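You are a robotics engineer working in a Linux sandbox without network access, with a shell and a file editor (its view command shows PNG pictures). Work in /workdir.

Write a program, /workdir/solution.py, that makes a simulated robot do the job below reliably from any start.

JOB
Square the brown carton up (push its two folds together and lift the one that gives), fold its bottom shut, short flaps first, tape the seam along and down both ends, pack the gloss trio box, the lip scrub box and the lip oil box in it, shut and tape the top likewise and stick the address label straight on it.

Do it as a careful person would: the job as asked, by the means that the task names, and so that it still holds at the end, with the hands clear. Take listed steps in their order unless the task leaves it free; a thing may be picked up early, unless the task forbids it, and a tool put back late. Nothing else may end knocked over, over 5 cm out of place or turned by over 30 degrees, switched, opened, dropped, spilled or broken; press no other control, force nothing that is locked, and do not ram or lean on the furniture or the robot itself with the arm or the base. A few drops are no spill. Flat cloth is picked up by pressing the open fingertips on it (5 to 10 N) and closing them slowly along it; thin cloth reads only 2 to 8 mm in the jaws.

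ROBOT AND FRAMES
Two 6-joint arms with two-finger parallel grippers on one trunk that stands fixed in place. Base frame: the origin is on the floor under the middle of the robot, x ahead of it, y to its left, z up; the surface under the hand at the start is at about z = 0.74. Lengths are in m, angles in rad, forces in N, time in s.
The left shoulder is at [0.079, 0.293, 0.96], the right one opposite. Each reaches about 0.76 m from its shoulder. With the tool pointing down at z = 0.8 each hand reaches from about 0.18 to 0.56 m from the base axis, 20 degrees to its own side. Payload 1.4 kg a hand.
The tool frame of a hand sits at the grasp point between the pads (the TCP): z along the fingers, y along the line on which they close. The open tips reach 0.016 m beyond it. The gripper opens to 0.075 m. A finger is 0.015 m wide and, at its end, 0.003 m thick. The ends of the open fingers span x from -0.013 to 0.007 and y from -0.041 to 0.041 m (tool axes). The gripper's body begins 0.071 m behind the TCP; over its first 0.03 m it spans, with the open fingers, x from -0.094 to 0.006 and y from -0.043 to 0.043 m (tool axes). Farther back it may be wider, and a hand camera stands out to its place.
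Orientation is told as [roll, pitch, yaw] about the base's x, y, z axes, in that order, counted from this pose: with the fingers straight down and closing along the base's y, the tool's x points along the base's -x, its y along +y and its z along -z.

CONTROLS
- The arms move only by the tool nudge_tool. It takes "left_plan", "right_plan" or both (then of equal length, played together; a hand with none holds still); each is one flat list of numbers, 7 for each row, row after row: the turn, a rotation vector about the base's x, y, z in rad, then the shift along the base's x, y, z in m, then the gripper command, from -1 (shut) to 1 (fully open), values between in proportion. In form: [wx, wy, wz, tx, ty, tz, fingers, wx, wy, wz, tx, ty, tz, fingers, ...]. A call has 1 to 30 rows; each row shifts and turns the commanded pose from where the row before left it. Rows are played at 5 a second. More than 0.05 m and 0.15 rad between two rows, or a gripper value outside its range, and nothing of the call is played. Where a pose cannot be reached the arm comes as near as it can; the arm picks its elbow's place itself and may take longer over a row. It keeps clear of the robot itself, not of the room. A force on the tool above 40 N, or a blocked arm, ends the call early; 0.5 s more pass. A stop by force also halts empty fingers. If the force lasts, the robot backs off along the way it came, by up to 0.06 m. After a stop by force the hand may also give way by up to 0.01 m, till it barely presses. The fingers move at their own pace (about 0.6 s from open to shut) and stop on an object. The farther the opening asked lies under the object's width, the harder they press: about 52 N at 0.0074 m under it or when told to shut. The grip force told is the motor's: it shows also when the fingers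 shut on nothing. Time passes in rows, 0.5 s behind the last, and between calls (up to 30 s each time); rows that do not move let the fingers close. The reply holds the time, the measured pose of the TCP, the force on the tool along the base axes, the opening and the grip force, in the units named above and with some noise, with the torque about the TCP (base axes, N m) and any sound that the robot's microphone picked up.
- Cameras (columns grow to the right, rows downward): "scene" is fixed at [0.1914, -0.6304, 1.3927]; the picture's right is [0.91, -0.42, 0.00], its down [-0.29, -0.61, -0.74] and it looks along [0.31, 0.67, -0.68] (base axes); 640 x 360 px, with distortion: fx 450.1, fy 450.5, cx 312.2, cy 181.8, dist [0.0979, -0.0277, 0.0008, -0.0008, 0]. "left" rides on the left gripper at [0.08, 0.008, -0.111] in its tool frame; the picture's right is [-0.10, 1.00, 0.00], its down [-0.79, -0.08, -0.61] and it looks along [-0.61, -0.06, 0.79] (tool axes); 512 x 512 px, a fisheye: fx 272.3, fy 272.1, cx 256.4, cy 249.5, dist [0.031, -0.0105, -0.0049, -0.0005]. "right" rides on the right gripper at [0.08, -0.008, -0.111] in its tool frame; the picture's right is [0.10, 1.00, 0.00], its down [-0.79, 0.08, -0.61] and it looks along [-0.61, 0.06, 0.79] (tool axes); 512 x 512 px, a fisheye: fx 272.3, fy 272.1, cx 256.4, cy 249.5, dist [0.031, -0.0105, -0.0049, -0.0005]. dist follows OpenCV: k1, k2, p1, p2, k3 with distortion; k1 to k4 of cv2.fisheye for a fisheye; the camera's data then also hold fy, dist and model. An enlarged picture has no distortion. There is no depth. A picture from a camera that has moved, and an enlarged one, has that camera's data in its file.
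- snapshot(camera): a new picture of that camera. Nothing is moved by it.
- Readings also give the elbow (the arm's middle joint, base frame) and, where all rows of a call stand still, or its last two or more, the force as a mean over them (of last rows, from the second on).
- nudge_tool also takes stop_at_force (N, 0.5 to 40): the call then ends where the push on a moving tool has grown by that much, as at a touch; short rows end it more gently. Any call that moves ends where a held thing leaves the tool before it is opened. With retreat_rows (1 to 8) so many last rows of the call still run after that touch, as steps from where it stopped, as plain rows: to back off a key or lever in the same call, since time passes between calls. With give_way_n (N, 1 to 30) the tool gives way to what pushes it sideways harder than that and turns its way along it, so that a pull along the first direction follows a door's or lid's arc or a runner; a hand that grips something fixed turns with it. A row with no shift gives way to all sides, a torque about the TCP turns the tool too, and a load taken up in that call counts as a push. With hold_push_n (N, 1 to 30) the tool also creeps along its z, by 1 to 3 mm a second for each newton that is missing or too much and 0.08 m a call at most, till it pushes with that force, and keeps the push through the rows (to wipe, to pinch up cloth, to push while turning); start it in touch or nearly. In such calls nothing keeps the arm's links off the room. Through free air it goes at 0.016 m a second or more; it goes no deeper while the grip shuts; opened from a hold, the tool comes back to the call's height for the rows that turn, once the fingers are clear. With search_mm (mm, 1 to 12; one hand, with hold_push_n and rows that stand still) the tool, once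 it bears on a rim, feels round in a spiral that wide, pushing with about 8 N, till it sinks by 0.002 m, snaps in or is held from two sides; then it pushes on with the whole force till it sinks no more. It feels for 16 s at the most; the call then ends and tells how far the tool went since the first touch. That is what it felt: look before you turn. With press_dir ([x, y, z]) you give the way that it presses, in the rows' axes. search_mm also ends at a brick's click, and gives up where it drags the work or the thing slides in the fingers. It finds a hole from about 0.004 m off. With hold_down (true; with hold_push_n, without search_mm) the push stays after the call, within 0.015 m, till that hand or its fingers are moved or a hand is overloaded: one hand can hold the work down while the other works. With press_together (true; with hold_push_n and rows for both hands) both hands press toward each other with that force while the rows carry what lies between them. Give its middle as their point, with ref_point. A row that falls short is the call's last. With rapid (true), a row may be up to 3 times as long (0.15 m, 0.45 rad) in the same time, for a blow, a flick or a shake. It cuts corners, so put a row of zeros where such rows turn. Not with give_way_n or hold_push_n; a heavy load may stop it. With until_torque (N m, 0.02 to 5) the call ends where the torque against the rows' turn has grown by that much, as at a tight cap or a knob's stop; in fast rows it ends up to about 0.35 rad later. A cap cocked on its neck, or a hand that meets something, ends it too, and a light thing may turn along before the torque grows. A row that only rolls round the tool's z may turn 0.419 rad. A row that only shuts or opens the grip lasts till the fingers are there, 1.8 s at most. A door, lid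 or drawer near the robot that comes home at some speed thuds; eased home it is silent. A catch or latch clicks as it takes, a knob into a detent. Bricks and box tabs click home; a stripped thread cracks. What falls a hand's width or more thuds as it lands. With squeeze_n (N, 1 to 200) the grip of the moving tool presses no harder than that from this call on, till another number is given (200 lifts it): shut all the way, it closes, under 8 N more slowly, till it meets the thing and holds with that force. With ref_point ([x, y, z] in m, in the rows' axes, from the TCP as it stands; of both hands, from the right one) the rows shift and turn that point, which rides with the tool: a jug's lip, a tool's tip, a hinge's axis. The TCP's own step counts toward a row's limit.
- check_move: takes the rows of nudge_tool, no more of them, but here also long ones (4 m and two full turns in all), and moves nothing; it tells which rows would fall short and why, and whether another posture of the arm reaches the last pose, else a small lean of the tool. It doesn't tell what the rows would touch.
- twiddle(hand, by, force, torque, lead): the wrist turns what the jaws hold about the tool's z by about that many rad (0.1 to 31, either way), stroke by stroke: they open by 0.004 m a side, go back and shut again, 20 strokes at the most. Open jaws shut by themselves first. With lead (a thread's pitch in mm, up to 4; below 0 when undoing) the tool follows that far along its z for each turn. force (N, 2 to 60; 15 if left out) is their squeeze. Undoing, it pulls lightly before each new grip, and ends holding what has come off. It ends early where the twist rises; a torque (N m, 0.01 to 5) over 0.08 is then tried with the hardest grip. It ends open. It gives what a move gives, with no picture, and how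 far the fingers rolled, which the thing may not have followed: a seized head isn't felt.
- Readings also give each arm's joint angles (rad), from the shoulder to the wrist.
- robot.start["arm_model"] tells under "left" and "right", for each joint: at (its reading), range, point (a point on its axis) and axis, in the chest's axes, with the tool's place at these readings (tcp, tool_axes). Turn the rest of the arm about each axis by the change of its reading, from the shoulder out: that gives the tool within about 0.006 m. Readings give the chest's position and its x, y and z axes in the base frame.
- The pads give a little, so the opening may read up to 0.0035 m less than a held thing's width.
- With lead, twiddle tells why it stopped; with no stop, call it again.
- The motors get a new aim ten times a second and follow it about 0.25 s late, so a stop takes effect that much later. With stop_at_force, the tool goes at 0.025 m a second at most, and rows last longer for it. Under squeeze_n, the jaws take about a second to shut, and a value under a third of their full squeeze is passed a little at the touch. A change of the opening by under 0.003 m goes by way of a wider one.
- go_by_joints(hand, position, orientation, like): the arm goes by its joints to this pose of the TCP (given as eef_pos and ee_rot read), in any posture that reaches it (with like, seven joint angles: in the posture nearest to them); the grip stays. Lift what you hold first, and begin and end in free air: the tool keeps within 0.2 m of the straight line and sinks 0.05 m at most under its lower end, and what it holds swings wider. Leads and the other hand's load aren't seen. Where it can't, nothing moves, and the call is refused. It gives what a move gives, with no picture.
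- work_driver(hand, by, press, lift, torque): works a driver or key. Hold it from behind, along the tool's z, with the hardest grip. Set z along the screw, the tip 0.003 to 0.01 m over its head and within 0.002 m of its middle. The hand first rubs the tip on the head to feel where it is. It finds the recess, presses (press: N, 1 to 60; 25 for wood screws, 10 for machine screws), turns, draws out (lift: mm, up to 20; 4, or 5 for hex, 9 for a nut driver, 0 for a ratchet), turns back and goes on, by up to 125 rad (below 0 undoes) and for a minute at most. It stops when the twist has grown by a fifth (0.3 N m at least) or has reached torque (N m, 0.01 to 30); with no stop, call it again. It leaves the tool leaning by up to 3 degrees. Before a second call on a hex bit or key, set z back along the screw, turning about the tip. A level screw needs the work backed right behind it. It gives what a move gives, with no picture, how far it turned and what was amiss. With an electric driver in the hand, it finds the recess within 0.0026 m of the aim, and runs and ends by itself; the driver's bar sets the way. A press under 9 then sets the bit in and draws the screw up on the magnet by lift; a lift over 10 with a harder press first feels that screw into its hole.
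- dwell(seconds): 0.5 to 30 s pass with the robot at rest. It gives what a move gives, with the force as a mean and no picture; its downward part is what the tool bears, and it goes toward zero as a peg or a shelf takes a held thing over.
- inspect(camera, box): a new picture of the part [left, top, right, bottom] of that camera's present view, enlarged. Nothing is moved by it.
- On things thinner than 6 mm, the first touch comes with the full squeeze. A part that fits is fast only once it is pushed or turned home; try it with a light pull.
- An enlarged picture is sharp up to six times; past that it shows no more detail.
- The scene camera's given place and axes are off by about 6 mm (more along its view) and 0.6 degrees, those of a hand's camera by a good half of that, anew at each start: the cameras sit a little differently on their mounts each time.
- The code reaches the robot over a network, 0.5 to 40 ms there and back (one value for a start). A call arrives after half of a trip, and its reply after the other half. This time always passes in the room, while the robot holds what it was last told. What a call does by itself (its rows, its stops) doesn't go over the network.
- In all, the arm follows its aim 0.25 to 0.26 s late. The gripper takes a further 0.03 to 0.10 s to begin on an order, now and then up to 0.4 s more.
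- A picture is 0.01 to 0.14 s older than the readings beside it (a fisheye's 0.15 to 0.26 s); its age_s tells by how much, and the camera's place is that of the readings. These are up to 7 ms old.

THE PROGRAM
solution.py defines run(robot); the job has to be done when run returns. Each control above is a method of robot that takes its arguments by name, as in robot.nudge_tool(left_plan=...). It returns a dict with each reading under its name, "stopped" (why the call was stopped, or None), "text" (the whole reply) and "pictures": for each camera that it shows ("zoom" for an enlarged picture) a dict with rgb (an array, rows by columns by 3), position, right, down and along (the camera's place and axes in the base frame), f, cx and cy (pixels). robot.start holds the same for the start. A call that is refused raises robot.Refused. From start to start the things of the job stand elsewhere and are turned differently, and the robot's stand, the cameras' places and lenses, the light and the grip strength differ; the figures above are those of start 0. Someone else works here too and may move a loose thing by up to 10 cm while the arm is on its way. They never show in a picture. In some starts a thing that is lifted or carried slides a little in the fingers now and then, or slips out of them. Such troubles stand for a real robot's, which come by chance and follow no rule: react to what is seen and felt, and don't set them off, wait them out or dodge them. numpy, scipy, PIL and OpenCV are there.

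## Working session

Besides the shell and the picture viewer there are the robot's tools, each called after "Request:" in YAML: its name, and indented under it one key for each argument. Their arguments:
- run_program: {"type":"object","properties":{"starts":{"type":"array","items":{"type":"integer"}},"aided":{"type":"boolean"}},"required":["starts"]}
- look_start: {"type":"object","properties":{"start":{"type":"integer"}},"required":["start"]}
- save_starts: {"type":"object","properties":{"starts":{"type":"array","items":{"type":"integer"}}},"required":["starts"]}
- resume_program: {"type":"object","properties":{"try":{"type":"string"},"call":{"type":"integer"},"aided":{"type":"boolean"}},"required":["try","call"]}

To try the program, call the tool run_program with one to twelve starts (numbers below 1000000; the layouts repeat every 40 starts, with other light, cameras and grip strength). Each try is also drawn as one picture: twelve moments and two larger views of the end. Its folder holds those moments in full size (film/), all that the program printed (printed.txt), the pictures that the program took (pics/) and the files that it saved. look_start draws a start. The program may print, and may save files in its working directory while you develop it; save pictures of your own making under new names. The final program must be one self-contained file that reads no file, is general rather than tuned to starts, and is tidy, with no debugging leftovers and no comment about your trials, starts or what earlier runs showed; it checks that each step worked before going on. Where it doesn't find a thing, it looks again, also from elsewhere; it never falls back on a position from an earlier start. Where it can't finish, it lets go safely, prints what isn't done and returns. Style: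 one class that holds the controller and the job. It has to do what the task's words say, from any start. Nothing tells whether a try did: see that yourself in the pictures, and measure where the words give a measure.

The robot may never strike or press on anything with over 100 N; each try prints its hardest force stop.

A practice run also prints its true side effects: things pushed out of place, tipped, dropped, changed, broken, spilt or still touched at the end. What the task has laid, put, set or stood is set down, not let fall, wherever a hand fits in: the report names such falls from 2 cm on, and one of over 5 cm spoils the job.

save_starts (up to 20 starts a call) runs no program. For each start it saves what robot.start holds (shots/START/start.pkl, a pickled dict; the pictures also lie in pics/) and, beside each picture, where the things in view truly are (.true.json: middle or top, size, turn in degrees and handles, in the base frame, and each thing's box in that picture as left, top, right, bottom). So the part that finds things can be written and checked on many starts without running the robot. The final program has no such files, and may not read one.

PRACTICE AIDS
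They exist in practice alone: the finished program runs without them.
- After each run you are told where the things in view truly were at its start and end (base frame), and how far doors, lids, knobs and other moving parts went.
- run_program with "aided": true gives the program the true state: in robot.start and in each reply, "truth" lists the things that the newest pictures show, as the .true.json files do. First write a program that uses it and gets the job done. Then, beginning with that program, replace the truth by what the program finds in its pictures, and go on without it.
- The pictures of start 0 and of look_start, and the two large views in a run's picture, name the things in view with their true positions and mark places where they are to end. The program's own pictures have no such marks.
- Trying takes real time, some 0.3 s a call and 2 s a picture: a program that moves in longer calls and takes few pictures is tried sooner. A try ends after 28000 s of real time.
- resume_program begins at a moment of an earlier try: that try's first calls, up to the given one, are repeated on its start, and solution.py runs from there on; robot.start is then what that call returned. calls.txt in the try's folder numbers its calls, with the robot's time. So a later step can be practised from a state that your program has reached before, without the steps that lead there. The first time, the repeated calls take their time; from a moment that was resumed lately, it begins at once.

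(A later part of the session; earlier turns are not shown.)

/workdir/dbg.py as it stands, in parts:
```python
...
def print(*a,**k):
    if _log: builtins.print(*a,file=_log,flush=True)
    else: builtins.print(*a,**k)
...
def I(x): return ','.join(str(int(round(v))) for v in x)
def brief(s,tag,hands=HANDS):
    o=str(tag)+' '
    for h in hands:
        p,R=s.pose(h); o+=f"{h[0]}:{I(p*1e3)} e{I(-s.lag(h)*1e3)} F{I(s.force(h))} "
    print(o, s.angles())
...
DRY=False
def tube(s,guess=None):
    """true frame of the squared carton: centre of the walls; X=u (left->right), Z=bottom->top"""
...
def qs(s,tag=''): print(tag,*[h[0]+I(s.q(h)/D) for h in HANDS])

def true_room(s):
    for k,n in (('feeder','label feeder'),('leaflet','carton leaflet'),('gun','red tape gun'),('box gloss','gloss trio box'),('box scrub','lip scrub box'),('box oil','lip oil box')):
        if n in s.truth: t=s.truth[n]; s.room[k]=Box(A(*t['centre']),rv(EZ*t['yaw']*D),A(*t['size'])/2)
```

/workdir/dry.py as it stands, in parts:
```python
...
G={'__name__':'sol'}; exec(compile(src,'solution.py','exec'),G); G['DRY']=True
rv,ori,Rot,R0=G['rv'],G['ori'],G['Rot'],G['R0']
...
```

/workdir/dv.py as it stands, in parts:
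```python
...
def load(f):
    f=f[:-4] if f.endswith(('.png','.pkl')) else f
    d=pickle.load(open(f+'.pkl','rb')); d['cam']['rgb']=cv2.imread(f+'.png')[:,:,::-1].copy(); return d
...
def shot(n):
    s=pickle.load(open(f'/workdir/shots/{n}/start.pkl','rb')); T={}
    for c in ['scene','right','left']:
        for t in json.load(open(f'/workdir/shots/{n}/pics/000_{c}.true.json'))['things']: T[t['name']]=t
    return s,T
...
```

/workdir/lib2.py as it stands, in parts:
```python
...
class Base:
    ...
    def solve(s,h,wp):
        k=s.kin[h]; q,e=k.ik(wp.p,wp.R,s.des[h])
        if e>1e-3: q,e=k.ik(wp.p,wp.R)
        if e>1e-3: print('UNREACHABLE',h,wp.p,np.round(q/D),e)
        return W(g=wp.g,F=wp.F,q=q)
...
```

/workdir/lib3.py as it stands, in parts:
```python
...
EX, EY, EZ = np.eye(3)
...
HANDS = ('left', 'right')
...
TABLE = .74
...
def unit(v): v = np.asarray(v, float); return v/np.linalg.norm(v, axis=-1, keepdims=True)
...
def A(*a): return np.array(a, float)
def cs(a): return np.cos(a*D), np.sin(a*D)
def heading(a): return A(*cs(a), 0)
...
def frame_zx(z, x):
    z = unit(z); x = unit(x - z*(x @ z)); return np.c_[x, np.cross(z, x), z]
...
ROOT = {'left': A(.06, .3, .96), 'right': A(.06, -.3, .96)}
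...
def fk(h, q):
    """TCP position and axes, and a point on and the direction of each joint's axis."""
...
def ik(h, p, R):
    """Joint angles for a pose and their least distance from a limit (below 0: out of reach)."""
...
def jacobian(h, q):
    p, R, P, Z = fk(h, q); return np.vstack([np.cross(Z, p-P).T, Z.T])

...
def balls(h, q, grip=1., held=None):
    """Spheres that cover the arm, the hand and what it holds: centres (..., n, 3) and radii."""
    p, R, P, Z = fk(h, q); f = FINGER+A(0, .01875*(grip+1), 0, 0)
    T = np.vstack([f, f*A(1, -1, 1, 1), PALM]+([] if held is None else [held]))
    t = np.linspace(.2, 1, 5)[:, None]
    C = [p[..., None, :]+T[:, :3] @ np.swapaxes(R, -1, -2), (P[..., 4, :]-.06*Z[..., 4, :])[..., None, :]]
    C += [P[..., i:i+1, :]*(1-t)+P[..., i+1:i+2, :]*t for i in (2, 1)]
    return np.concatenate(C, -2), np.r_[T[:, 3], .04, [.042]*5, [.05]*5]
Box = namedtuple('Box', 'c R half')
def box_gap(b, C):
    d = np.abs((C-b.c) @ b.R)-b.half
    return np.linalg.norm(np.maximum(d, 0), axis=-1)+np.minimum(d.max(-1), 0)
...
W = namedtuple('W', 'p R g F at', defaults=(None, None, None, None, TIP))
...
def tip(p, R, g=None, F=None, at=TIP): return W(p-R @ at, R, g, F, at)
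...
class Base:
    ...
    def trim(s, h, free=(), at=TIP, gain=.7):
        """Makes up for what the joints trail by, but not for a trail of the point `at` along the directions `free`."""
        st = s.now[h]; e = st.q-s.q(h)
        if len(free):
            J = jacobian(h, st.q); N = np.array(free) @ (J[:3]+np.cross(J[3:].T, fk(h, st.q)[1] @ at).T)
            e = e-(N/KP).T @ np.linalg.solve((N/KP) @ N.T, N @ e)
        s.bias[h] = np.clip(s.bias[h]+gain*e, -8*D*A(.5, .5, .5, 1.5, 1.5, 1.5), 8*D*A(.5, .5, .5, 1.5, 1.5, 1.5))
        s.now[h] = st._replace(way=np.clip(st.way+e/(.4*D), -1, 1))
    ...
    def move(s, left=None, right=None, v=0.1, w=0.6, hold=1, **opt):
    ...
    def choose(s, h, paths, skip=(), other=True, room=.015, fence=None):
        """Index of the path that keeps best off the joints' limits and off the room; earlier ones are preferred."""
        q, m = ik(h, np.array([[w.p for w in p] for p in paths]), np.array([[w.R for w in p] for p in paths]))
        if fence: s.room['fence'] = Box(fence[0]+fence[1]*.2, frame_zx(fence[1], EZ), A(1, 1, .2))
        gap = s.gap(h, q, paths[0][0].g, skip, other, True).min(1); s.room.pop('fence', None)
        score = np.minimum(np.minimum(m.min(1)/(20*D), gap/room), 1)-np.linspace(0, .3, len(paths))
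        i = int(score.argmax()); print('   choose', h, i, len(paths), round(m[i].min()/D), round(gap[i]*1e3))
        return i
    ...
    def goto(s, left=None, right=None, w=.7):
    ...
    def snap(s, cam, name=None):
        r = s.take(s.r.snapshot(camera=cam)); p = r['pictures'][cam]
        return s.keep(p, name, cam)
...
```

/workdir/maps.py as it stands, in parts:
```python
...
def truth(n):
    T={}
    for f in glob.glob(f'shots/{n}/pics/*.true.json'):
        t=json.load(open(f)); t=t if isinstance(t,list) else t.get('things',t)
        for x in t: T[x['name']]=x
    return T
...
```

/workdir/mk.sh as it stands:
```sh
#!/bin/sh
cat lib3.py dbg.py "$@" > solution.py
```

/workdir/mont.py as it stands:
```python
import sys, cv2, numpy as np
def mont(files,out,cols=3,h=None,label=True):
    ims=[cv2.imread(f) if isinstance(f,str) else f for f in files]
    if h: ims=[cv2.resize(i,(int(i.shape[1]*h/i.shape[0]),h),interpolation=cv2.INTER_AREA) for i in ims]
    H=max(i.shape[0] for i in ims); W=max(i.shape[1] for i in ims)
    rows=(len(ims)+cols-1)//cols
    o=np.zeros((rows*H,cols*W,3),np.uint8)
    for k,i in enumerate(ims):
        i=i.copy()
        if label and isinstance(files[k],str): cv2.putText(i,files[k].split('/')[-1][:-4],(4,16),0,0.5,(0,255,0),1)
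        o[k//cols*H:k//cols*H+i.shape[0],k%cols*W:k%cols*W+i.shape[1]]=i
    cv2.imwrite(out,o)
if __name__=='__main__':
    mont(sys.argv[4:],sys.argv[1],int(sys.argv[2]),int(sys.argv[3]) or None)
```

View /workdir/v/m.png

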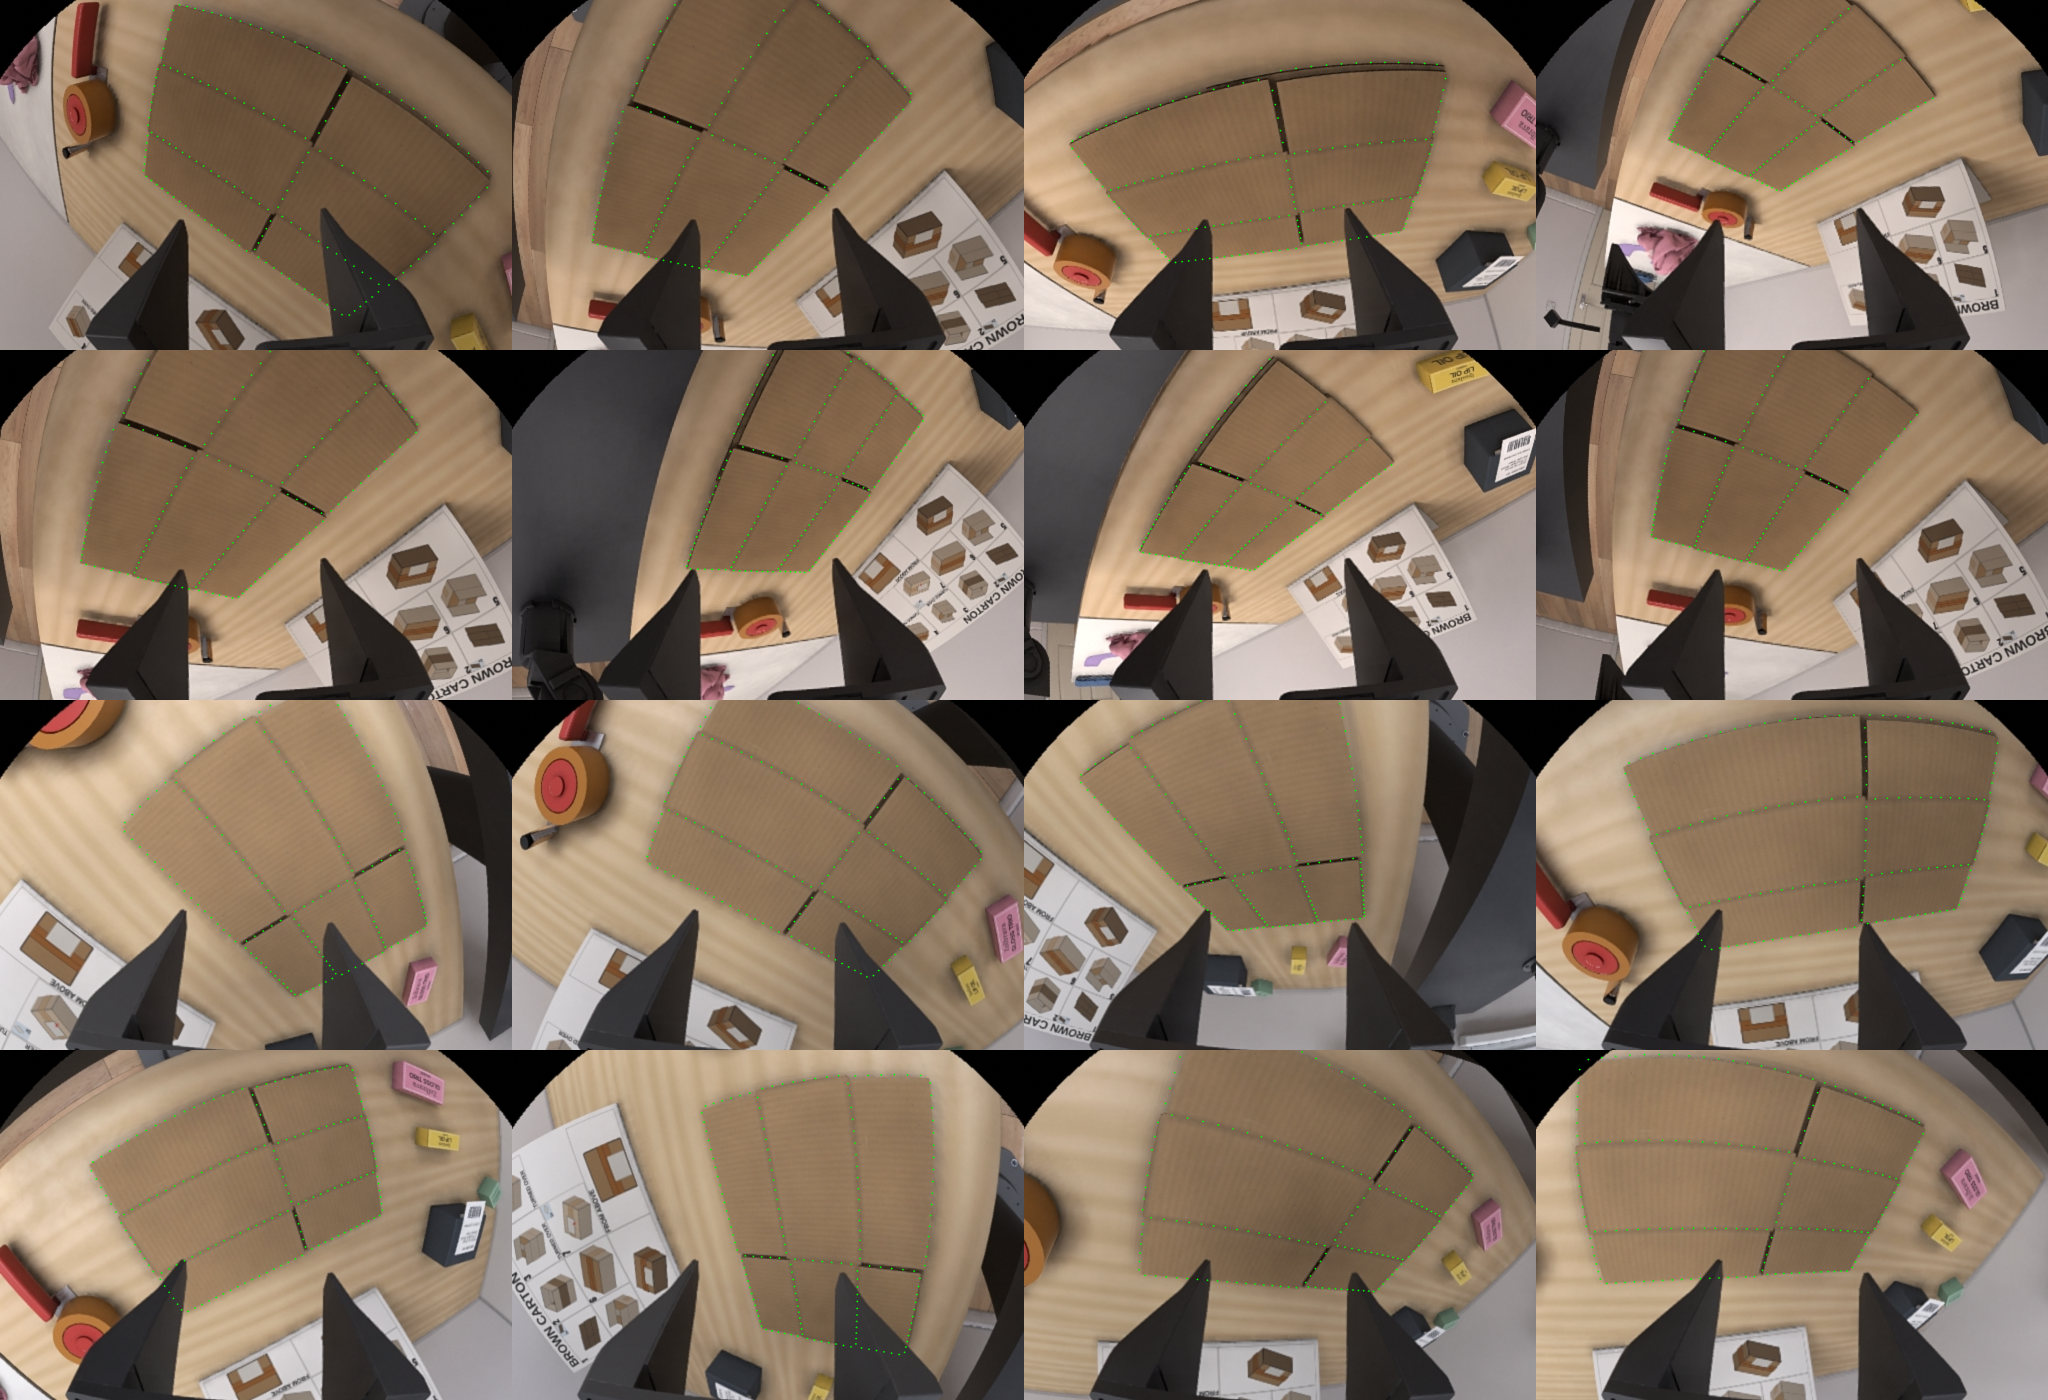

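```bash
cd /workdir; cat > t3.py <<'E'
from dv import *
data=pickle.load(open('v/cal.pkl','rb'))
def gtau(h,q):
    p,R,P,Z=fk(h,q)
    M=[(1,(P[1]+P[2])/2,1.3),(2,(P[2]+P[3])/2,1.0),(3,(P[3]+P[4])/2,.45),(4,P[4]+R[:,2]*.02,.4),(5,p+R@A(-.035,0,-.08),.6)]
    return np.array([sum(np.cross(c-P[j],-EZ*9.81*m)@Z[j] for k,c,m in M if k>=j) for j in range(6)])
def cols(h,q,parts):
    J=jacobian(h,q); p,R,P,Z=fk(h,q); o=[]; s=[]
    if 'q' in parts: o.append(J); s+=[1.5*D]*6
    if 'm' in parts:
        c=R@A(.08,0,-.111); o.append(np.block([[R,np.cross(R.T,-c).T],[0*R,R]])); s+=[.0025]*3+[.25*D]*3
    if 'b' in parts:
        o.append(np.block([[np.eye(3),np.cross(np.eye(3),p-ROOT[h]).T],[np.zeros((3,3)),np.eye(3)]])); s+=[.003]*3+[.7*D]*3
    if 'g' in parts: o.append(J*gtau(h,q)/A(10,10,5,1,1,1)); s+=[1*D]*6
    if 's' in parts: o.append(J*np.tanh(gtau(h,q)/.05)); s+=[.5*D]*6
    if 't' in parts: o.append(np.block([[0*R],[R]])); s+=[2*D]*3
    if 'r' in parts: o.append(np.block([[0*R],[np.eye(3)]])); s+=[2*D]*3
    if 'p' in parts: o.append(np.block([[np.eye(3)],[0*R]])); s+=[.005]*3
    if 'k' in parts: o.append(J*(q-A(0,.3,1.5,1,1.57,0))); s+=[.02]*6
    if 'c' in parts: o+= [J*np.cos(q),J*np.sin(q)]; s+=[1*D]*12
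    return np.hstack(o),np.array(s)
w=1/A(.0012,.0012,.0012,.25*D,.25*D,.25*D)
if __name__=='__main__':
  for parts in sys.argv[1:]:
    print(parts)
    for run in sorted({d[0] for d in data}):
        for h in HANDS:
            L=[d for d in data if d[0]==run and d[1]==h and d[4]>.15]
            X=[cols(h,d[2],parts) for d in L]; s=X[0][1]; X=np.array([x[0]*s*w[:,None] for x in X]); Y=np.array([np.r_[d[3][3:],d[3][:3]]*w for d in L])
            def sol(i): M=X[i].reshape(-1,len(s)); return np.linalg.solve(M.T@M+np.eye(len(s)),M.T@Y[i].ravel())
            n=len(L); e=np.array([Y[i]-X[i]@sol(np.arange(n)!=i) for i in range(n)])/w; x=sol(np.ones(n,bool))
            print('  ',run,h[0],'loo mm',np.round(e[:,:3].std(0)*1e3,1),'deg',np.round(e[:,3:].std(0)/D,2),I(x*10))
E
python3 t3.py qm qmp qmb qmpg qmpgs qmpr qmpt qmpk qmpc mpr
```

```text
qm
   005_start0 l loo mm [1.3 1.2 1.6] deg [0.49 0.43 0.18] 9,0,5,-1,15,-2,8,-3,0,-11,-18,0
   005_start0 r loo mm [3.9 3.2 2.4] deg [0.48 0.6  0.42] -4,10,-5,1,2,-3,-3,12,-11,1,-7,-3
   005_start10 l loo mm [2.3 3.8 3.1] deg [0.59 0.45 0.39] -2,-4,13,-30,14,-12,15,3,-9,-11,-41,-3
   005_start10 r loo mm [4.2 3.3 3.4] deg [0.36 0.7  0.58] -2,10,-8,11,8,-6,-26,0,29,-1,12,-1
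qmp
   005_start0 l loo mm [1.4 1.3 1.6] deg [0.46 0.43 0.18] 6,1,6,-3,14,-4,10,-5,-1,-14,-18,0,7,6,2
   005_start0 r loo mm [3.1 2.5 2.4] deg [0.51 0.64 0.43] -5,3,20,-16,2,-3,1,12,-9,1,-8,-3,14,5,24
   005_start10 l loo mm [1.8 1.8 1.6] deg [0.63 0.35 0.39] 3,5,-5,-25,14,-7,-5,4,6,-11,-27,-2,-28,10,-1
   005_start10 r loo mm [4.4 2.7 2.9] deg [0.38 0.72 0.61] 0,2,11,1,8,-4,-20,3,16,1,8,-1,19,2,8
qmb
   005_start0 l loo mm [1.5 1.2 1.5] deg [0.44 0.42 0.17] 5,-2,6,-3,12,-3,9,-7,-1,-15,-19,1,6,6,3,-1,9,3
   005_start0 r loo mm [2.9 2.6 1.7] deg [0.46 0.65 0.47] -5,-5,17,-12,5,-5,-1,13,-13,1,-10,-4,21,15,28,3,18,-2
   005_start10 l loo mm [1.8 2.  1.4] deg [0.62 0.35 0.37] 2,2,-4,-25,12,-6,-3,1,5,-14,-30,-1,-44,16,-2,1,9,1
   005_start10 r loo mm [4.3 2.8 2.7] deg [0.38 0.75 0.63] -1,0,9,2,9,-5,-21,4,16,2,8,-2,30,5,9,1,5,0
qmpg
   005_start0 l loo mm [1.4 1.4 1.6] deg [0.44 0.44 0.15] 6,-4,2,-2,14,-5,10,-5,3,-15,-19,0,0,5,7,2,11,-1,8,4,1
   005_start0 r loo mm [3.2 2.5 2.5] deg [0.43 0.67 0.42] -5,1,14,-17,2,-3,1,12,-2,-1,-8,-3,0,3,10,3,18,8,15,6,27
   005_start10 l loo mm [1.7 1.9 1.6] deg [0.57 0.39 0.38] 4,6,-12,-25,14,-6,-5,4,13,-13,-28,-2,0,-1,6,7,9,0,-30,11,1
   005_start10 r loo mm [4.5 2.8 3. ] deg [0.43 0.73 0.6 ] 0,7,11,-1,8,-3,-20,3,22,-1,9,-1,0,-9,-3,2,1,9,16,0,11
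qmpgs
   005_start0 l loo mm [1.4 1.4 1.6] deg [0.43 0.45 0.16] 6,-4,2,-2,14,-5,10,-5,4,-16,-18,0,0,5,7,2,1,0,0,-1,1,-1,4,-3,8,4,2
   005_start0 r loo mm [2.9 2.4 2.6] deg [0.4  0.75 0.31] -5,0,14,-17,2,-3,2,12,-1,-1,-8,-3,0,4,10,3,6,2,0,0,5,0,5,19,16,6,28
   005_start10 l loo mm [1.8 2.  1.6] deg [0.55 0.38 0.39] 4,6,-10,-23,14,-6,-4,4,14,-13,-27,-2,0,-1,7,7,-1,0,0,2,-3,-7,4,0,-30,11,2
   005_start10 r loo mm [4.7 2.8 2.9] deg [0.46 0.68 0.49] 0,7,9,0,8,-3,-19,3,22,0,7,-1,0,-8,-3,-2,1,2,0,2,3,3,0,20,16,1,12
qmpr
   005_start0 l loo mm [1.4 1.1 1.7] deg [0.43 0.44 0.18] 7,0,6,-5,11,-4,10,-6,3,-17,-20,1,0,4,-2,0,4,1
   005_start0 r loo mm [3.1 2.5 2.6] deg [0.42 0.6  0.45] -9,-1,24,-22,1,0,1,10,-7,1,-11,-2,-3,3,5,10,11,22
   005_start10 l loo mm [1.8 1.9 1.5] deg [0.63 0.36 0.34] 2,5,-4,-27,8,-2,-4,-1,8,-15,-29,0,-3,5,3,-30,11,0
   005_start10 r loo mm [4.5 2.8 3.1] deg [0.36 0.67 0.6 ] -5,2,11,1,4,2,-20,0,15,1,6,0,-4,-2,8,19,6,7
qmpt
   005_start0 l loo mm [1.4 1.3 1.6] deg [0.46 0.43 0.17] 6,1,6,-2,15,-3,6,-3,-4,0,0,0,-2,-3,-1,8,6,3
   005_start0 r loo mm [3.1 2.5 2.4] deg [0.52 0.65 0.44] -5,4,20,-16,2,2,-1,10,-10,-2,-2,-2,0,-1,-4,14,5,24
   005_start10 l loo mm [1.8 1.8 1.6] deg [0.65 0.35 0.4 ] 3,6,-5,-24,15,-1,-9,4,3,-1,-2,-1,-2,-4,-4,-27,10,0
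   005_start10 r loo mm [4.4 2.7 2.9] deg [0.39 0.73 0.6 ] 0,1,11,0,8,-1,-18,2,17,0,-1,-1,0,1,-2,19,2,7
qmpk
   005_start0 l loo mm [1.2 1.3 1.6] deg [0.4  0.41 0.17] 9,-5,5,3,14,-4,10,-5,7,-14,-19,0,8,1,-5,3,2,-4,-11,-5,0
   005_start0 r loo mm [2.8 2.6 2.5] deg [0.42 0.76 0.32] -4,4,21,-17,1,-4,1,12,-11,0,-12,-3,13,6,24,-7,-5,-5,-4,-12,-3
   005_start10 l loo mm [1.7 2.  1.6] deg [0.46 0.39 0.43] 4,5,-12,-18,13,-6,-5,4,16,-8,-25,-2,-30,10,-4,1,0,-1,-12,-5,-1
   005_start10 r loo mm [4.1 2.7 3. ] deg [0.51 0.78 0.63] 2,4,11,-3,8,-4,-20,3,10,1,8,-1,15,0,9,-8,-12,-6,-2,-2,-3
qmpc
   005_start0 l loo mm [1.2 1.4 1.7] deg [0.39 0.42 0.17] 4,-3,3,4,9,-5,10,-5,8,-14,-18,0,8,1,-4,6,-3,4,9,6,3,-1,1,2,-7,8,-1
   005_start0 r loo mm [2.8 2.4 2.6] deg [0.41 0.81 0.32] 1,1,18,-12,1,-2,1,12,-11,0,-12,-3,14,6,25,-6,6,4,-1,13,-5,-10,-5,7,-9,0,-4
   005_start10 l loo mm [1.8 2.1 1.7] deg [0.47 0.38 0.42] -1,3,-15,-17,8,-10,-4,3,16,-8,-25,-2,-31,10,-3,5,3,3,10,6,6,-6,1,6,-9,9,-6
   005_start10 r loo mm [4.4 2.6 3. ] deg [0.47 0.68 0.72] 4,-4,8,-3,5,-7,-19,4,10,3,8,-2,14,0,9,-4,18,5,1,3,4,-12,-12,2,0,3,-5
mpr
   005_start0 l loo mm [1.7 1.5 1.8] deg [0.44 0.41 0.28] 11,-9,2,-14,-19,4,-5,11,4,6,10,-7
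   005_start0 r loo mm [4.6 3.1 2.5] deg [0.38 0.56 0.44] 1,11,-8,0,-11,-1,-4,4,-1,9,-7,-8
   005_start10 l loo mm [4.  2.6 3.9] deg [0.74 0.92 0.34] -9,-4,-19,-12,-33,12,-23,0,6,-8,-20,-14
   005_start10 r loo mm [5.1 3.7 3.2] deg [0.61 0.61 0.55] -17,1,26,-1,13,6,-9,6,2,7,-9,-4
```

```bash
cd /workdir
cat > t4.py <<'E'
from dv import *
for n in range(40):
    s0,T=shot(n); o=f'{n:2d} '
    for k in ('brown carton','red tape gun','carton leaflet','label feeder','gloss trio box','lip scrub box','lip oil box'):
        t=T.get(k); o+=(f"{I(A(*t['centre'][:2])*100)}/{t['yaw']:.0f}" if t else '-').ljust(13)
    print(o)
E
python3 t4.py
```

```text
 0 45,-5/-96    -            -            62,27/-55    36,22/102    49,42/102    60,7/-23     
 1 48,-19/-53   -            -            66,9/-99     48,9/-19     49,25/-56    54,36/-99    
 2 -            -            -            56,22/-78    50,8/-14     27,4/-80     38,8/-100    
 3 43,-19/-63   -            -            51,10/-94    30,0/30      51,22/118    20,15/-105   
 4 47,-9/-60    -            -            -            40,26/95     52,16/168    62,8/-116    
 5 -            43,-48/5     -            -            42,5/-35     27,2/167     44,18/49     
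 6 40,-25/-152  -            -            64,-15/-131  49,-2/-98    53,16/-117   68,2/-44     
 7 44,-11/-62   -            -            62,17/-86    34,23/-166   36,12/21     48,13/138    
 8 41,-22/-119  -            -            57,13/-79    46,33/-105   43,4/-53     26,14/90     
 9 40,-19/-106  -            55,-55/-134  65,-14/-135  39,4/-165    71,6/-84     54,11/-148   
10 39,-7/-89    -            -            -            30,17/-110   57,40/128    41,19/-104   
11 -            -            -            -            37,-1/-43    39,26/33     55,2/43      
12 -            -            -            56,8/-78     25,-2/-151   38,29/49     53,29/59     
13 34,-8/-121   -            -            51,16/-117   22,16/165    46,37/-174   31,34/140    
14 -            -            -            -            38,4/27      48,26/103    36,24/-40    
15 32,-10/-110  -            -            51,14/-96    36,10/31     44,31/-126   27,23/-141   
16 -            -            -            72,12/-106   44,26/22     51,17/-63    70,36/-158   
17 -            -            -            -            45,13/-91    62,22/-46    46,26/-45    
18 49,-16/-79   -            -            66,15/-78    37,6/1       35,16/87     61,29/-161   
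19 42,-14/-84   -            -            61,9/-91     32,21/23     55,32/13     59,20/9      
20 41,-14/-65   -            -            60,18/-73    30,12/-69    43,28/23     41,7/-133    
21 -            -            -            -            66,30/100    36,-6/128    41,12/-134   
22 47,-3/-103   -            -            67,22/-94    31,20/74     45,29/32     48,20/-178   
23 -            -            -            -            32,10/-172   46,30/115    48,6/-54     
24 46,-19/-95   -            -            -            42,13/166    49,33/48     58,5/-178    
25 -            -            -            66,20/-99    35,19/-108   51,31/-149   49,9/-104    
26 43,-12/-101  -            -            60,16/-103   34,25/96     48,36/-58    32,12/109    
27 44,-23/-83   -            -            -            43,26/-59    45,11/165    36,-1/24     
28 -            -            -            62,12/-105   35,1/-84     49,10/-94    38,15/118    
29 52,-14/-93   -            -            56,22/-85    34,13/-101   46,39/86     34,34/109    
30 42,-19/-62   -            -            -            41,2/-67     44,24/128    53,22/-94    
31 41,-17/-83   -            -            -            48,26/107    40,5/87      30,11/90     
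32 43,-18/-88   -            -            62,14/-108   36,21/-72    32,4/121     49,1/-89     
33 -            -            -            67,18/-90    42,5/123     36,17/-118   48,18/-77    
34 44,-5/-90    -            -            60,21/-90    38,19/161    64,6/134     59,35/-52    
35 44,-18/-115  -            -            62,8/-91     40,4/85      59,32/-100   44,15/-177   
36 -            -            -            -            44,11/-12    35,-1/179    42,23/138    
37 41,-12/-71   -            -            -            38,11/-13    56,33/49     51,12/50     
38 -            -            -            -            45,6/6       32,11/83     38,22/120    
39 -            -            -            61,8/-119    34,21/30     29,-5/-68    60,21/-154   
```

View /workdir/v/maps.png

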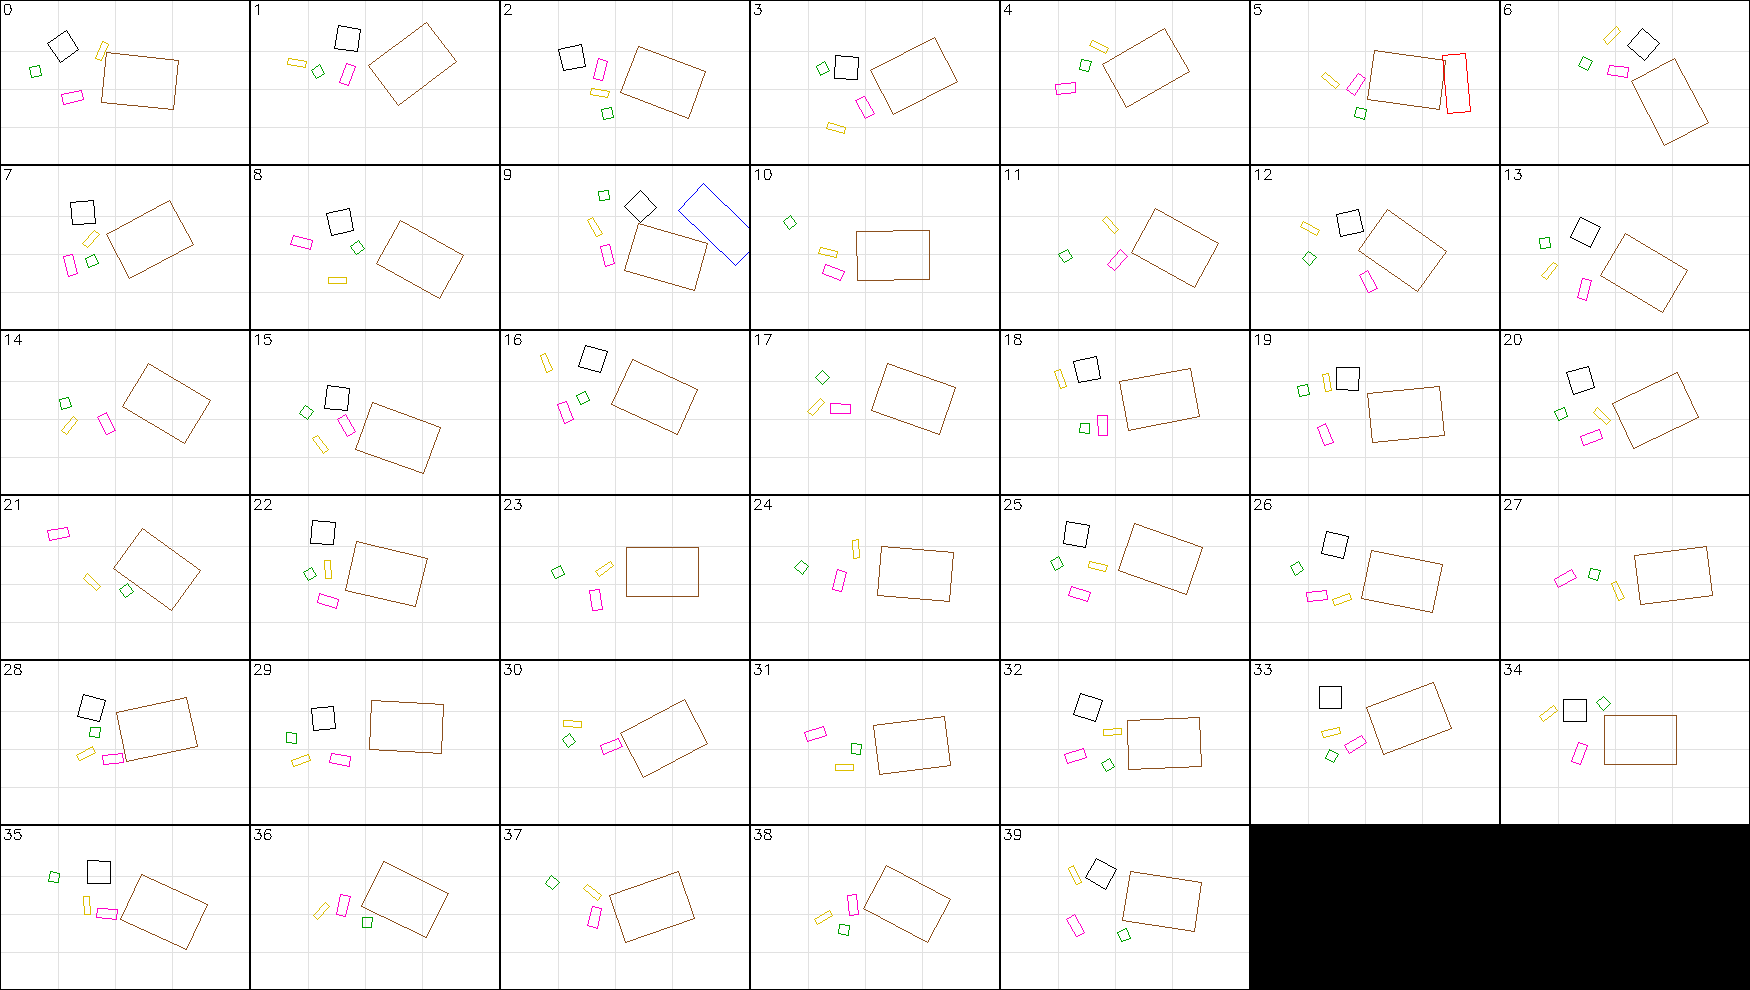

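```bash
cd /workdir
tail -4 runs/038_start26/calls.txt
cat > ro.py <<'E'
def roll_path(h,c0,c1,n0,n1,half,reach,gam,p0,way,fl=1):
    """one hand's waypoints for a quarter turn about the grip axis n (left to right); reach(a): how far the carton hangs below the grip"""
    k=1 if h=='left' else -1
    def at(c,n,a,out=0,F=0):
        b=p0+(a if way>0 else 90-a); d=np.cross(EZ,n)*cs(b)[0]-EZ*cs(b)[1]
        return tip(c-n*k*(half+.002+out),frame_zx(n*k*cs(gam)[0]+d*cs(gam)[1],-d*fl),.2,F*n*k)
    P=[at(c0+EZ*.02,n0,0,.04),at(c0,n0,0,.012),at(c0,n0,0),at(c0,n0,0,0,6)]
    for a in range(0,91,15):
        m=c0+(c1-c0)*a/90; m[2]=TABLE+reach(a)+.015; P.append(at(m,unit(n0+(n1-n0)*a/90),a,0,6))
    return P+[at(c1-EZ*.003,n1,90,0,6),at(c1,n1,90),at(c1,n1,90,.03)]
def roll(s,c0,c1,n0,n1,half,side,way=1):
    reach=lambda a:(c0[2]-TABLE)*cs(a)[0]+(c1[2]-TABLE)*cs(a)[1]
    P={}
    for h in HANDS:
        O=[(g,p) for g in (40,35,45,50) for p in (25,15,35,5,45)]
        C=[roll_path(h,c0,c1,n0,n1,half,reach,g,p,way) for g,p in O]; i=s.choose(h,C,('carton',),False); P[h]=C[i]; print(O[i])
    part=lambda a,b:{h:P[h][a:b] for h in HANDS}
    s.goto(**{h:P[h][0] for h in HANDS}); qs(s)
    s.move(**part(1,2)); brief(s,'near'); s.move(**part(2,4),v=.04); brief(s,'grip')
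    s.move(**part(4,8),v=.1,w=.5); brief(s,'half'); s.snap('scene'); s.move(**part(8,11),v=.1,w=.5); brief(s,'turned'); tube(s,(c1,EX))
    s.move(**part(11,12),v=.04); brief(s,'down'); s.move(**part(12,14),v=.06); s.snap('scene'); brief(s,'free')
def put_gun(s,o,G):
    gp,gR=s.mem['grasp']; p,R=o+G@gp,G@gR
    s.goto(right=W(p+EZ*.06,R),w=.5); s.trim('right'); s.move(right=W(p+EZ*.02),v=.04); s.trim('right'); brief(s,'over',['right'])
    s.move(right=W(p),v=.03); s.load['right']=(0.,A(0,0,0)); s.bias['right']*=0; s.move(right=W(p),hold=2); brief(s,'down',['right']); s.snap('right')
    s.move(right=W(g=.4),hold=4); s.held['right']=None; s.move(right=W(p+EZ*.08)); s.snap('right'); print(s.truth['red tape gun']); true_room(s)
E
cat > e15.py <<'E'
def run(robot):
    s=Base(robot); true_room(s); s.room.pop('gun',0)
    c,R=tube(s,(A(.44,-.04,.87),heading(-30))); u=R[:,0]*np.sign(-R[1,0]); f=np.cross(EZ,u)
    put_gun(s,A(.453,-.576,.769),rv(EZ*21*D))
    if DRY: s.room.pop('gun',0)
    c1=A(.43,-.06,.853); n=heading(-100)
    roll(s,c,c1,-f,n,.083,0)
    c,R=tube(s,(c1,EX)); m=np.cross(EZ,n)
    s.room['carton']=Box(c-m*.038,np.c_[m,n,-EZ],A(.092,.084,.114))
    roll(s,c,A(.43,-.06,.793),n,n,.083,0)
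    tube(s,(c1,EX))
E
./mk.sh gn.py ro.py e15.py; python3 dry.py runs/038_start26/end.pkl
```

```text
135 271.1 s nudge_tool
136 277.8 s nudge_tool
137 277.9 s snapshot
138 277.9 s inspect
restored (np.float64(0.0), '/workdir/runs/038_start26/states3.pkl', 277.8)
      ! right {'table': -3} 10
      ! right {'table': -3} 10
      ! right {'table': -3} 10
{'name': 'red tape gun', 'centre': [0.282, -0.266, 1.123], 'size': [0.307, 0.125, 0.058], 'yaw': -53.0, 'tilt': 93, 'foot_top_z': [0.956, 1.29], 'handles': [[0.256, -0.227, 1.206]]}
   choose left 11 20 20 13
(45, 15)
   choose right 2 20 -5 45
(40, 35)
      ! right {} 1
 l-7,46,108,-37,155,-79 r10,42,172,-106,72,117
      ! right {} 2
      ! right {} 1Traceback (most recent call last):
  File "/workdir/dry.py", line 37, in <module>
    st=pickle.load(open('/workdir/'+sys.argv[1],'rb')); r=Fake(st); G['run'](r); print('ok',r.n,'calls',round(r.st['time_s']-st['time_s']),'s')
                                                                    ~~~~~~~~^^^
  File "solution.py", line 385, in run
    roll(s,c,c1,-f,n,.083,0)
    ~~~~^^^^^^^^^^^^^^^^^^^^
  File "solution.py", line 372, in roll
    s.move(**part(4,8),v=.1,w=.5); brief(s,'half'); s.snap('scene'); s.move(**part(8,11),v=.1,w=.5); brief(s,'turned'); tube(s,(c1,EX))
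    ~~~~~~^^^^^^^^^^^^^^^^^^^^^^^
  File "solution.py", line 192, in move
    if m < -2*D: raise RuntimeError(f'the {h} arm cannot reach {p0+d*t} {I(q/D)}')
                 ^^^^^^^^^^^^^^^^^^^^^^^^^^^^^^^^^^^^^^^^^^^^^^^^^^^^^^^^^^^^^^^^^
RuntimeError: the right arm cannot reach [ 0.3993 -0.1174  0.9015] 16,5,163,-50,77,120
```

```bash
cd /workdir; cat > t5.py <<'E'
from dv import *
exec(open('ro.py').read())
room={'table': Box(A(.6, 0, TABLE-.1), np.eye(3), A(1, 2, .1)), 'trunk': Box(A(-.06, 0, .87), np.eye(3), A(.2, .2, .025))}
def best(h,c0,c1,n0,n1,half,way):
    reach=lambda a:(c0[2]-TABLE)*cs(a)[0]+(c1[2]-TABLE)*cs(a)[1]
    O=[(g,p,fl) for g in (25,32,40,48,55) for p in (-15,-5,5,15,25,35,45,55) for fl in (1,-1)]
    C=[roll_path(h,c0,c1,n0,n1,half,reach,g,p,way,fl) for g,p,fl in O]
    q,m=ik(h,np.array([[w.p for w in p] for p in C]),np.array([[w.R for w in p] for p in C]))
    B,r=balls(h,q,.2); g=np.min([(box_gap(b,B)-r).min((1,2)) for b in room.values()],0)
    sc=np.minimum(m.min(1)/D,g*1000); i=sc.argmax(); return round(sc[i]),O[i]
for z0,z1,half in ((.87,.853,.083),(.853,.793,.083),(.87,.823,.113),(.823,.793,.113),(.823,.87,.113)):
  print(z0,z1,half)
  for x,y in ((.36,-.05),(.42,-.05),(.48,-.05),(.42,-.13)):
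    for y0,y1 in ((-120,-120),(-120,-95),(-105,-105),(-90,-90)):
        if half>.1 and y0!=-90: continue
        o=[[best(h,A(x,y,z0),A(x,y,z1),heading(y0),heading(y1),half,way) for h in HANDS] for way in (1,-1)]
        print('  ',x,y,y0,y1,*o)
E
time python3 t5.py
```

```text
0.87 0.853 0.083
   0.36 -0.05 -120 -120 [(8, (40, 5, 1)), (18, (55, 55, -1))] [(0, (40, 5, 1)), (14, (55, 55, -1))]
   0.36 -0.05 -120 -95 [(20, (48, 25, -1)), (9, (55, 35, -1))] [(-14, (48, 15, 1)), (15, (55, 55, -1))]
   0.36 -0.05 -105 -105 [(15, (25, 25, 1)), (9, (55, 45, -1))] [(11, (25, 15, 1)), (3, (40, 55, 1))]
   0.36 -0.05 -90 -90 [(16, (32, 45, -1)), (15, (32, 25, 1))] [(15, (25, 45, -1)), (14, (25, 25, 1))]
   0.42 -0.05 -120 -120 [(-1, (40, -5, 1)), (19, (55, 45, -1))] [(-7, (48, -5, 1)), (17, (55, 45, -1))]
   0.42 -0.05 -120 -95 [(21, (48, 15, -1)), (9, (55, 25, -1))] [(-24, (40, -5, 1)), (20, (40, 55, -1))]
   0.42 -0.05 -105 -105 [(12, (25, 5, 1)), (13, (25, 55, -1))] [(9, (25, 5, 1)), (10, (25, 45, -1))]
   0.42 -0.05 -90 -90 [(19, (32, 35, -1)), (16, (32, 25, 1))] [(18, (25, 35, -1)), (9, (25, 15, 1))]
   0.48 -0.05 -120 -120 [(-10, (48, -15, 1)), (23, (48, 45, -1))] [(-14, (55, -15, 1)), (22, (55, 35, -1))]
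   0.48 -0.05 -120 -95 [(16, (48, 15, 1)), (9, (55, 15, -1))] [(-25, (55, -5, -1)), (26, (40, 35, -1))]
   0.48 -0.05 -105 -105 [(9, (25, -5, 1)), (19, (32, 35, -1))] [(7, (25, -5, 1)), (15, (32, 35, -1))]
   0.48 -0.05 -90 -90 [(20, (25, 25, -1)), (17, (32, 15, 1))] [(16, (25, 25, -1)), (9, (32, 15, 1))]
   0.42 -0.13 -120 -120 [(2, (48, -5, 1)), (11, (55, 45, -1))] [(-4, (55, -5, 1)), (4, (55, 45, -1))]
   0.42 -0.13 -120 -95 [(25, (40, 15, -1)), (-1, (32, 35, 1))] [(-15, (25, -15, 1)), (13, (40, 45, -1))]
   0.42 -0.13 -105 -105 [(15, (40, 15, 1)), (16, (32, 35, 1))] [(14, (32, 15, 1)), (12, (25, 25, 1))]
   0.42 -0.13 -90 -90 [(24, (32, 35, -1)), (12, (40, 15, 1))] [(24, (32, 35, -1)), (5, (40, 15, 1))]
0.853 0.793 0.083
   0.36 -0.05 -120 -120 [(8, (32, 5, 1)), (15, (55, 55, -1))] [(-2, (40, 5, 1)), (8, (55, 55, -1))]
   0.36 -0.05 -120 -95 [(23, (55, 25, -1)), (7, (55, 35, -1))] [(-17, (32, 15, 1)), (10, (32, 55, -1))]
   0.36 -0.05 -105 -105 [(18, (48, 25, 1)), (10, (48, 55, -1))] [(5, (40, 25, 1)), (3, (40, 55, 1))]
   0.36 -0.05 -90 -90 [(15, (40, 45, -1)), (13, (40, 35, 1))] [(9, (32, 45, -1)), (7, (40, 35, 1))]
   0.42 -0.05 -120 -120 [(-2, (55, 5, 1)), (22, (55, 55, -1))] [(-10, (40, -5, 1)), (14, (55, 45, -1))]
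   0.42 -0.05 -120 -95 [(18, (48, 15, -1)), (8, (55, 25, -1))] [(-24, (32, -5, 1)), (20, (40, 55, -1))]
   0.42 -0.05 -105 -105 [(16, (40, 15, 1)), (13, (25, 55, -1))] [(4, (40, 15, 1)), (6, (40, 45, -1))]
   0.42 -0.05 -90 -90 [(22, (32, 35, -1)), (17, (40, 25, 1))] [(7, (32, 35, -1)), (5, (40, 25, 1))]
   0.48 -0.05 -120 -120 [(-10, (48, -5, -1)), (25, (55, 45, -1))] [(-19, (55, -5, -1)), (22, (55, 35, -1))]
   0.48 -0.05 -120 -95 [(18, (48, 15, -1)), (12, (48, 25, -1))] [(-26, (55, -5, 1)), (25, (40, 45, -1))]
   0.48 -0.05 -105 -105 [(12, (40, 5, 1)), (18, (32, 35, -1))] [(1, (48, 5, 1)), (12, (25, 45, -1))]
   0.48 -0.05 -90 -90 [(18, (40, 25, -1)), (12, (40, 15, 1))] [(7, (48, 25, 1)), (3, (40, 15, 1))]
   0.42 -0.13 -120 -120 [(2, (40, -5, 1)), (11, (48, 55, -1))] [(-7, (40, -5, 1)), (3, (55, 45, -1))]
   0.42 -0.13 -120 -95 [(23, (40, 25, -1)), (-1, (55, 35, -1))] [(-18, (32, -5, 1)), (16, (40, 45, -1))]
   0.42 -0.13 -105 -105 [(15, (40, 15, 1)), (13, (40, 35, 1))] [(6, (48, 15, 1)), (7, (40, 35, 1))]
   0.42 -0.13 -90 -90 [(30, (40, 35, -1)), (14, (40, 15, 1))] [(16, (32, 45, -1)), (2, (40, 15, 1))]
0.87 0.823 0.113
   0.36 -0.05 -90 -90 [(14, (25, 45, -1)), (15, (32, 25, 1))] [(8, (32, 45, 1)), (10, (32, 25, 1))]
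   0.42 -0.05 -90 -90 [(19, (25, 35, -1)), (14, (40, 25, 1))] [(11, (32, 35, 1)), (10, (25, 15, 1))]
   0.48 -0.05 -90 -90 [(20, (25, 25, -1)), (15, (40, 15, 1))] [(12, (32, 25, 1)), (4, (25, 5, 1))]
   0.42 -0.13 -90 -90 [(24, (48, 25, -1)), (14, (48, 15, 1))] [(16, (32, 35, -1)), (2, (48, 15, 1))]
0.823 0.793 0.113
   0.36 -0.05 -90 -90 [(12, (25, 45, -1)), (13, (40, 35, 1))] [(9, (40, 45, 1)), (8, (48, 35, 1))]
   0.42 -0.05 -90 -90 [(15, (32, 35, -1)), (16, (40, 25, 1))] [(9, (48, 35, 1)), (5, (40, 25, 1))]
   0.48 -0.05 -90 -90 [(14, (40, 25, 1)), (10, (40, 15, 1))] [(9, (48, 25, 1)), (4, (40, 15, 1))]
   0.42 -0.13 -90 -90 [(23, (40, 35, -1)), (12, (40, 15, 1))] [(14, (40, 35, -1)), (4, (40, 15, 1))]
0.823 0.87 0.113
   0.36 -0.05 -90 -90 [(13, (25, 45, -1)), (13, (32, 25, 1))] [(13, (25, 45, -1)), (16, (32, 25, 1))]
   0.42 -0.05 -90 -90 [(12, (25, 35, -1)), (9, (25, 15, 1))] [(16, (25, 35, -1)), (13, (32, 15, 1))]
   0.48 -0.05 -90 -90 [(14, (32, 25, 1)), (9, (40, 15, 1))] [(16, (25, 25, -1)), (11, (48, 15, 1))]
   0.42 -0.13 -90 -90 [(17, (32, 35, -1)), (6, (48, 15, 1))] [(24, (32, 35, -1)), (10, (48, 15, 1))]
real	0m38.456s
user	0m36.893s
sys	0m1.059s
```

```bash
cd /workdir; python3 - <<'E'
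s=open('ro.py').read()
s=s.replace("O=[(g,p) for g in (40,35,45,50) for p in (25,15,35,5,45)]","O=[(g,p,fl) for g in (40,47,33,54) for fl in (1,-1) for p in (25,15,35,5,45,55)]").replace("g,p,way) for g,p in O]","g,p,way,fl) for g,p,fl in O]")
open('ro.py','w').write(s)
E
sed -i 's/c1=A(.43,-.06,.853); n=heading(-100)/c1=A(.43,-.06,.853); n=heading(-104)/' e15.py; ./mk.sh gn.py ro.py e15.py; python3 dry.py runs/038_start26/end.pkl
```

```text
restored (np.float64(0.0), '/workdir/runs/038_start26/states3.pkl', 277.8)
      ! right {'table': -3} 10
      ! right {'table': -3} 10
      ! right {'table': -3} 10
{'name': 'red tape gun', 'centre': [0.282, -0.266, 1.123], 'size': [0.307, 0.125, 0.058], 'yaw': -53.0, 'tilt': 93, 'foot_top_z': [0.956, 1.29], 'handles': [[0.256, -0.227, 1.206]]}
   choose left 15 48 18 11
(47, 5, 1)
   choose right 20 48 11 69
(47, 35, -1)
      ! right {} 6
 l-7,51,111,-63,154,-89 r43,1,161,-39,115,-48
      ! right {'carton': 1} 13
      ! right {'carton': -11} 17
      ! left {'carton': 1} 21
      ! right {'carton': -8} 19
      ! left {'carton': -17} 25
      ! right {'carton': -5} 15
      ! left {'carton': -17} 25
      ! right {'carton': -10} 16
      ! left {'carton': -17} 25
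      ! right {'carton': -9} 14
   choose left 13 48 13 5
(47, 15, 1)
   choose right 10 48 13 42
(40, 45, -1)
 l-12,40,135,-69,133,-93 r13,0,161,-36,66,-67
      ! right {'carton': 0} 15
      ! right {'carton': 0} 16
      ! right {'carton': 0} 17
ok 25 calls 72 s
```

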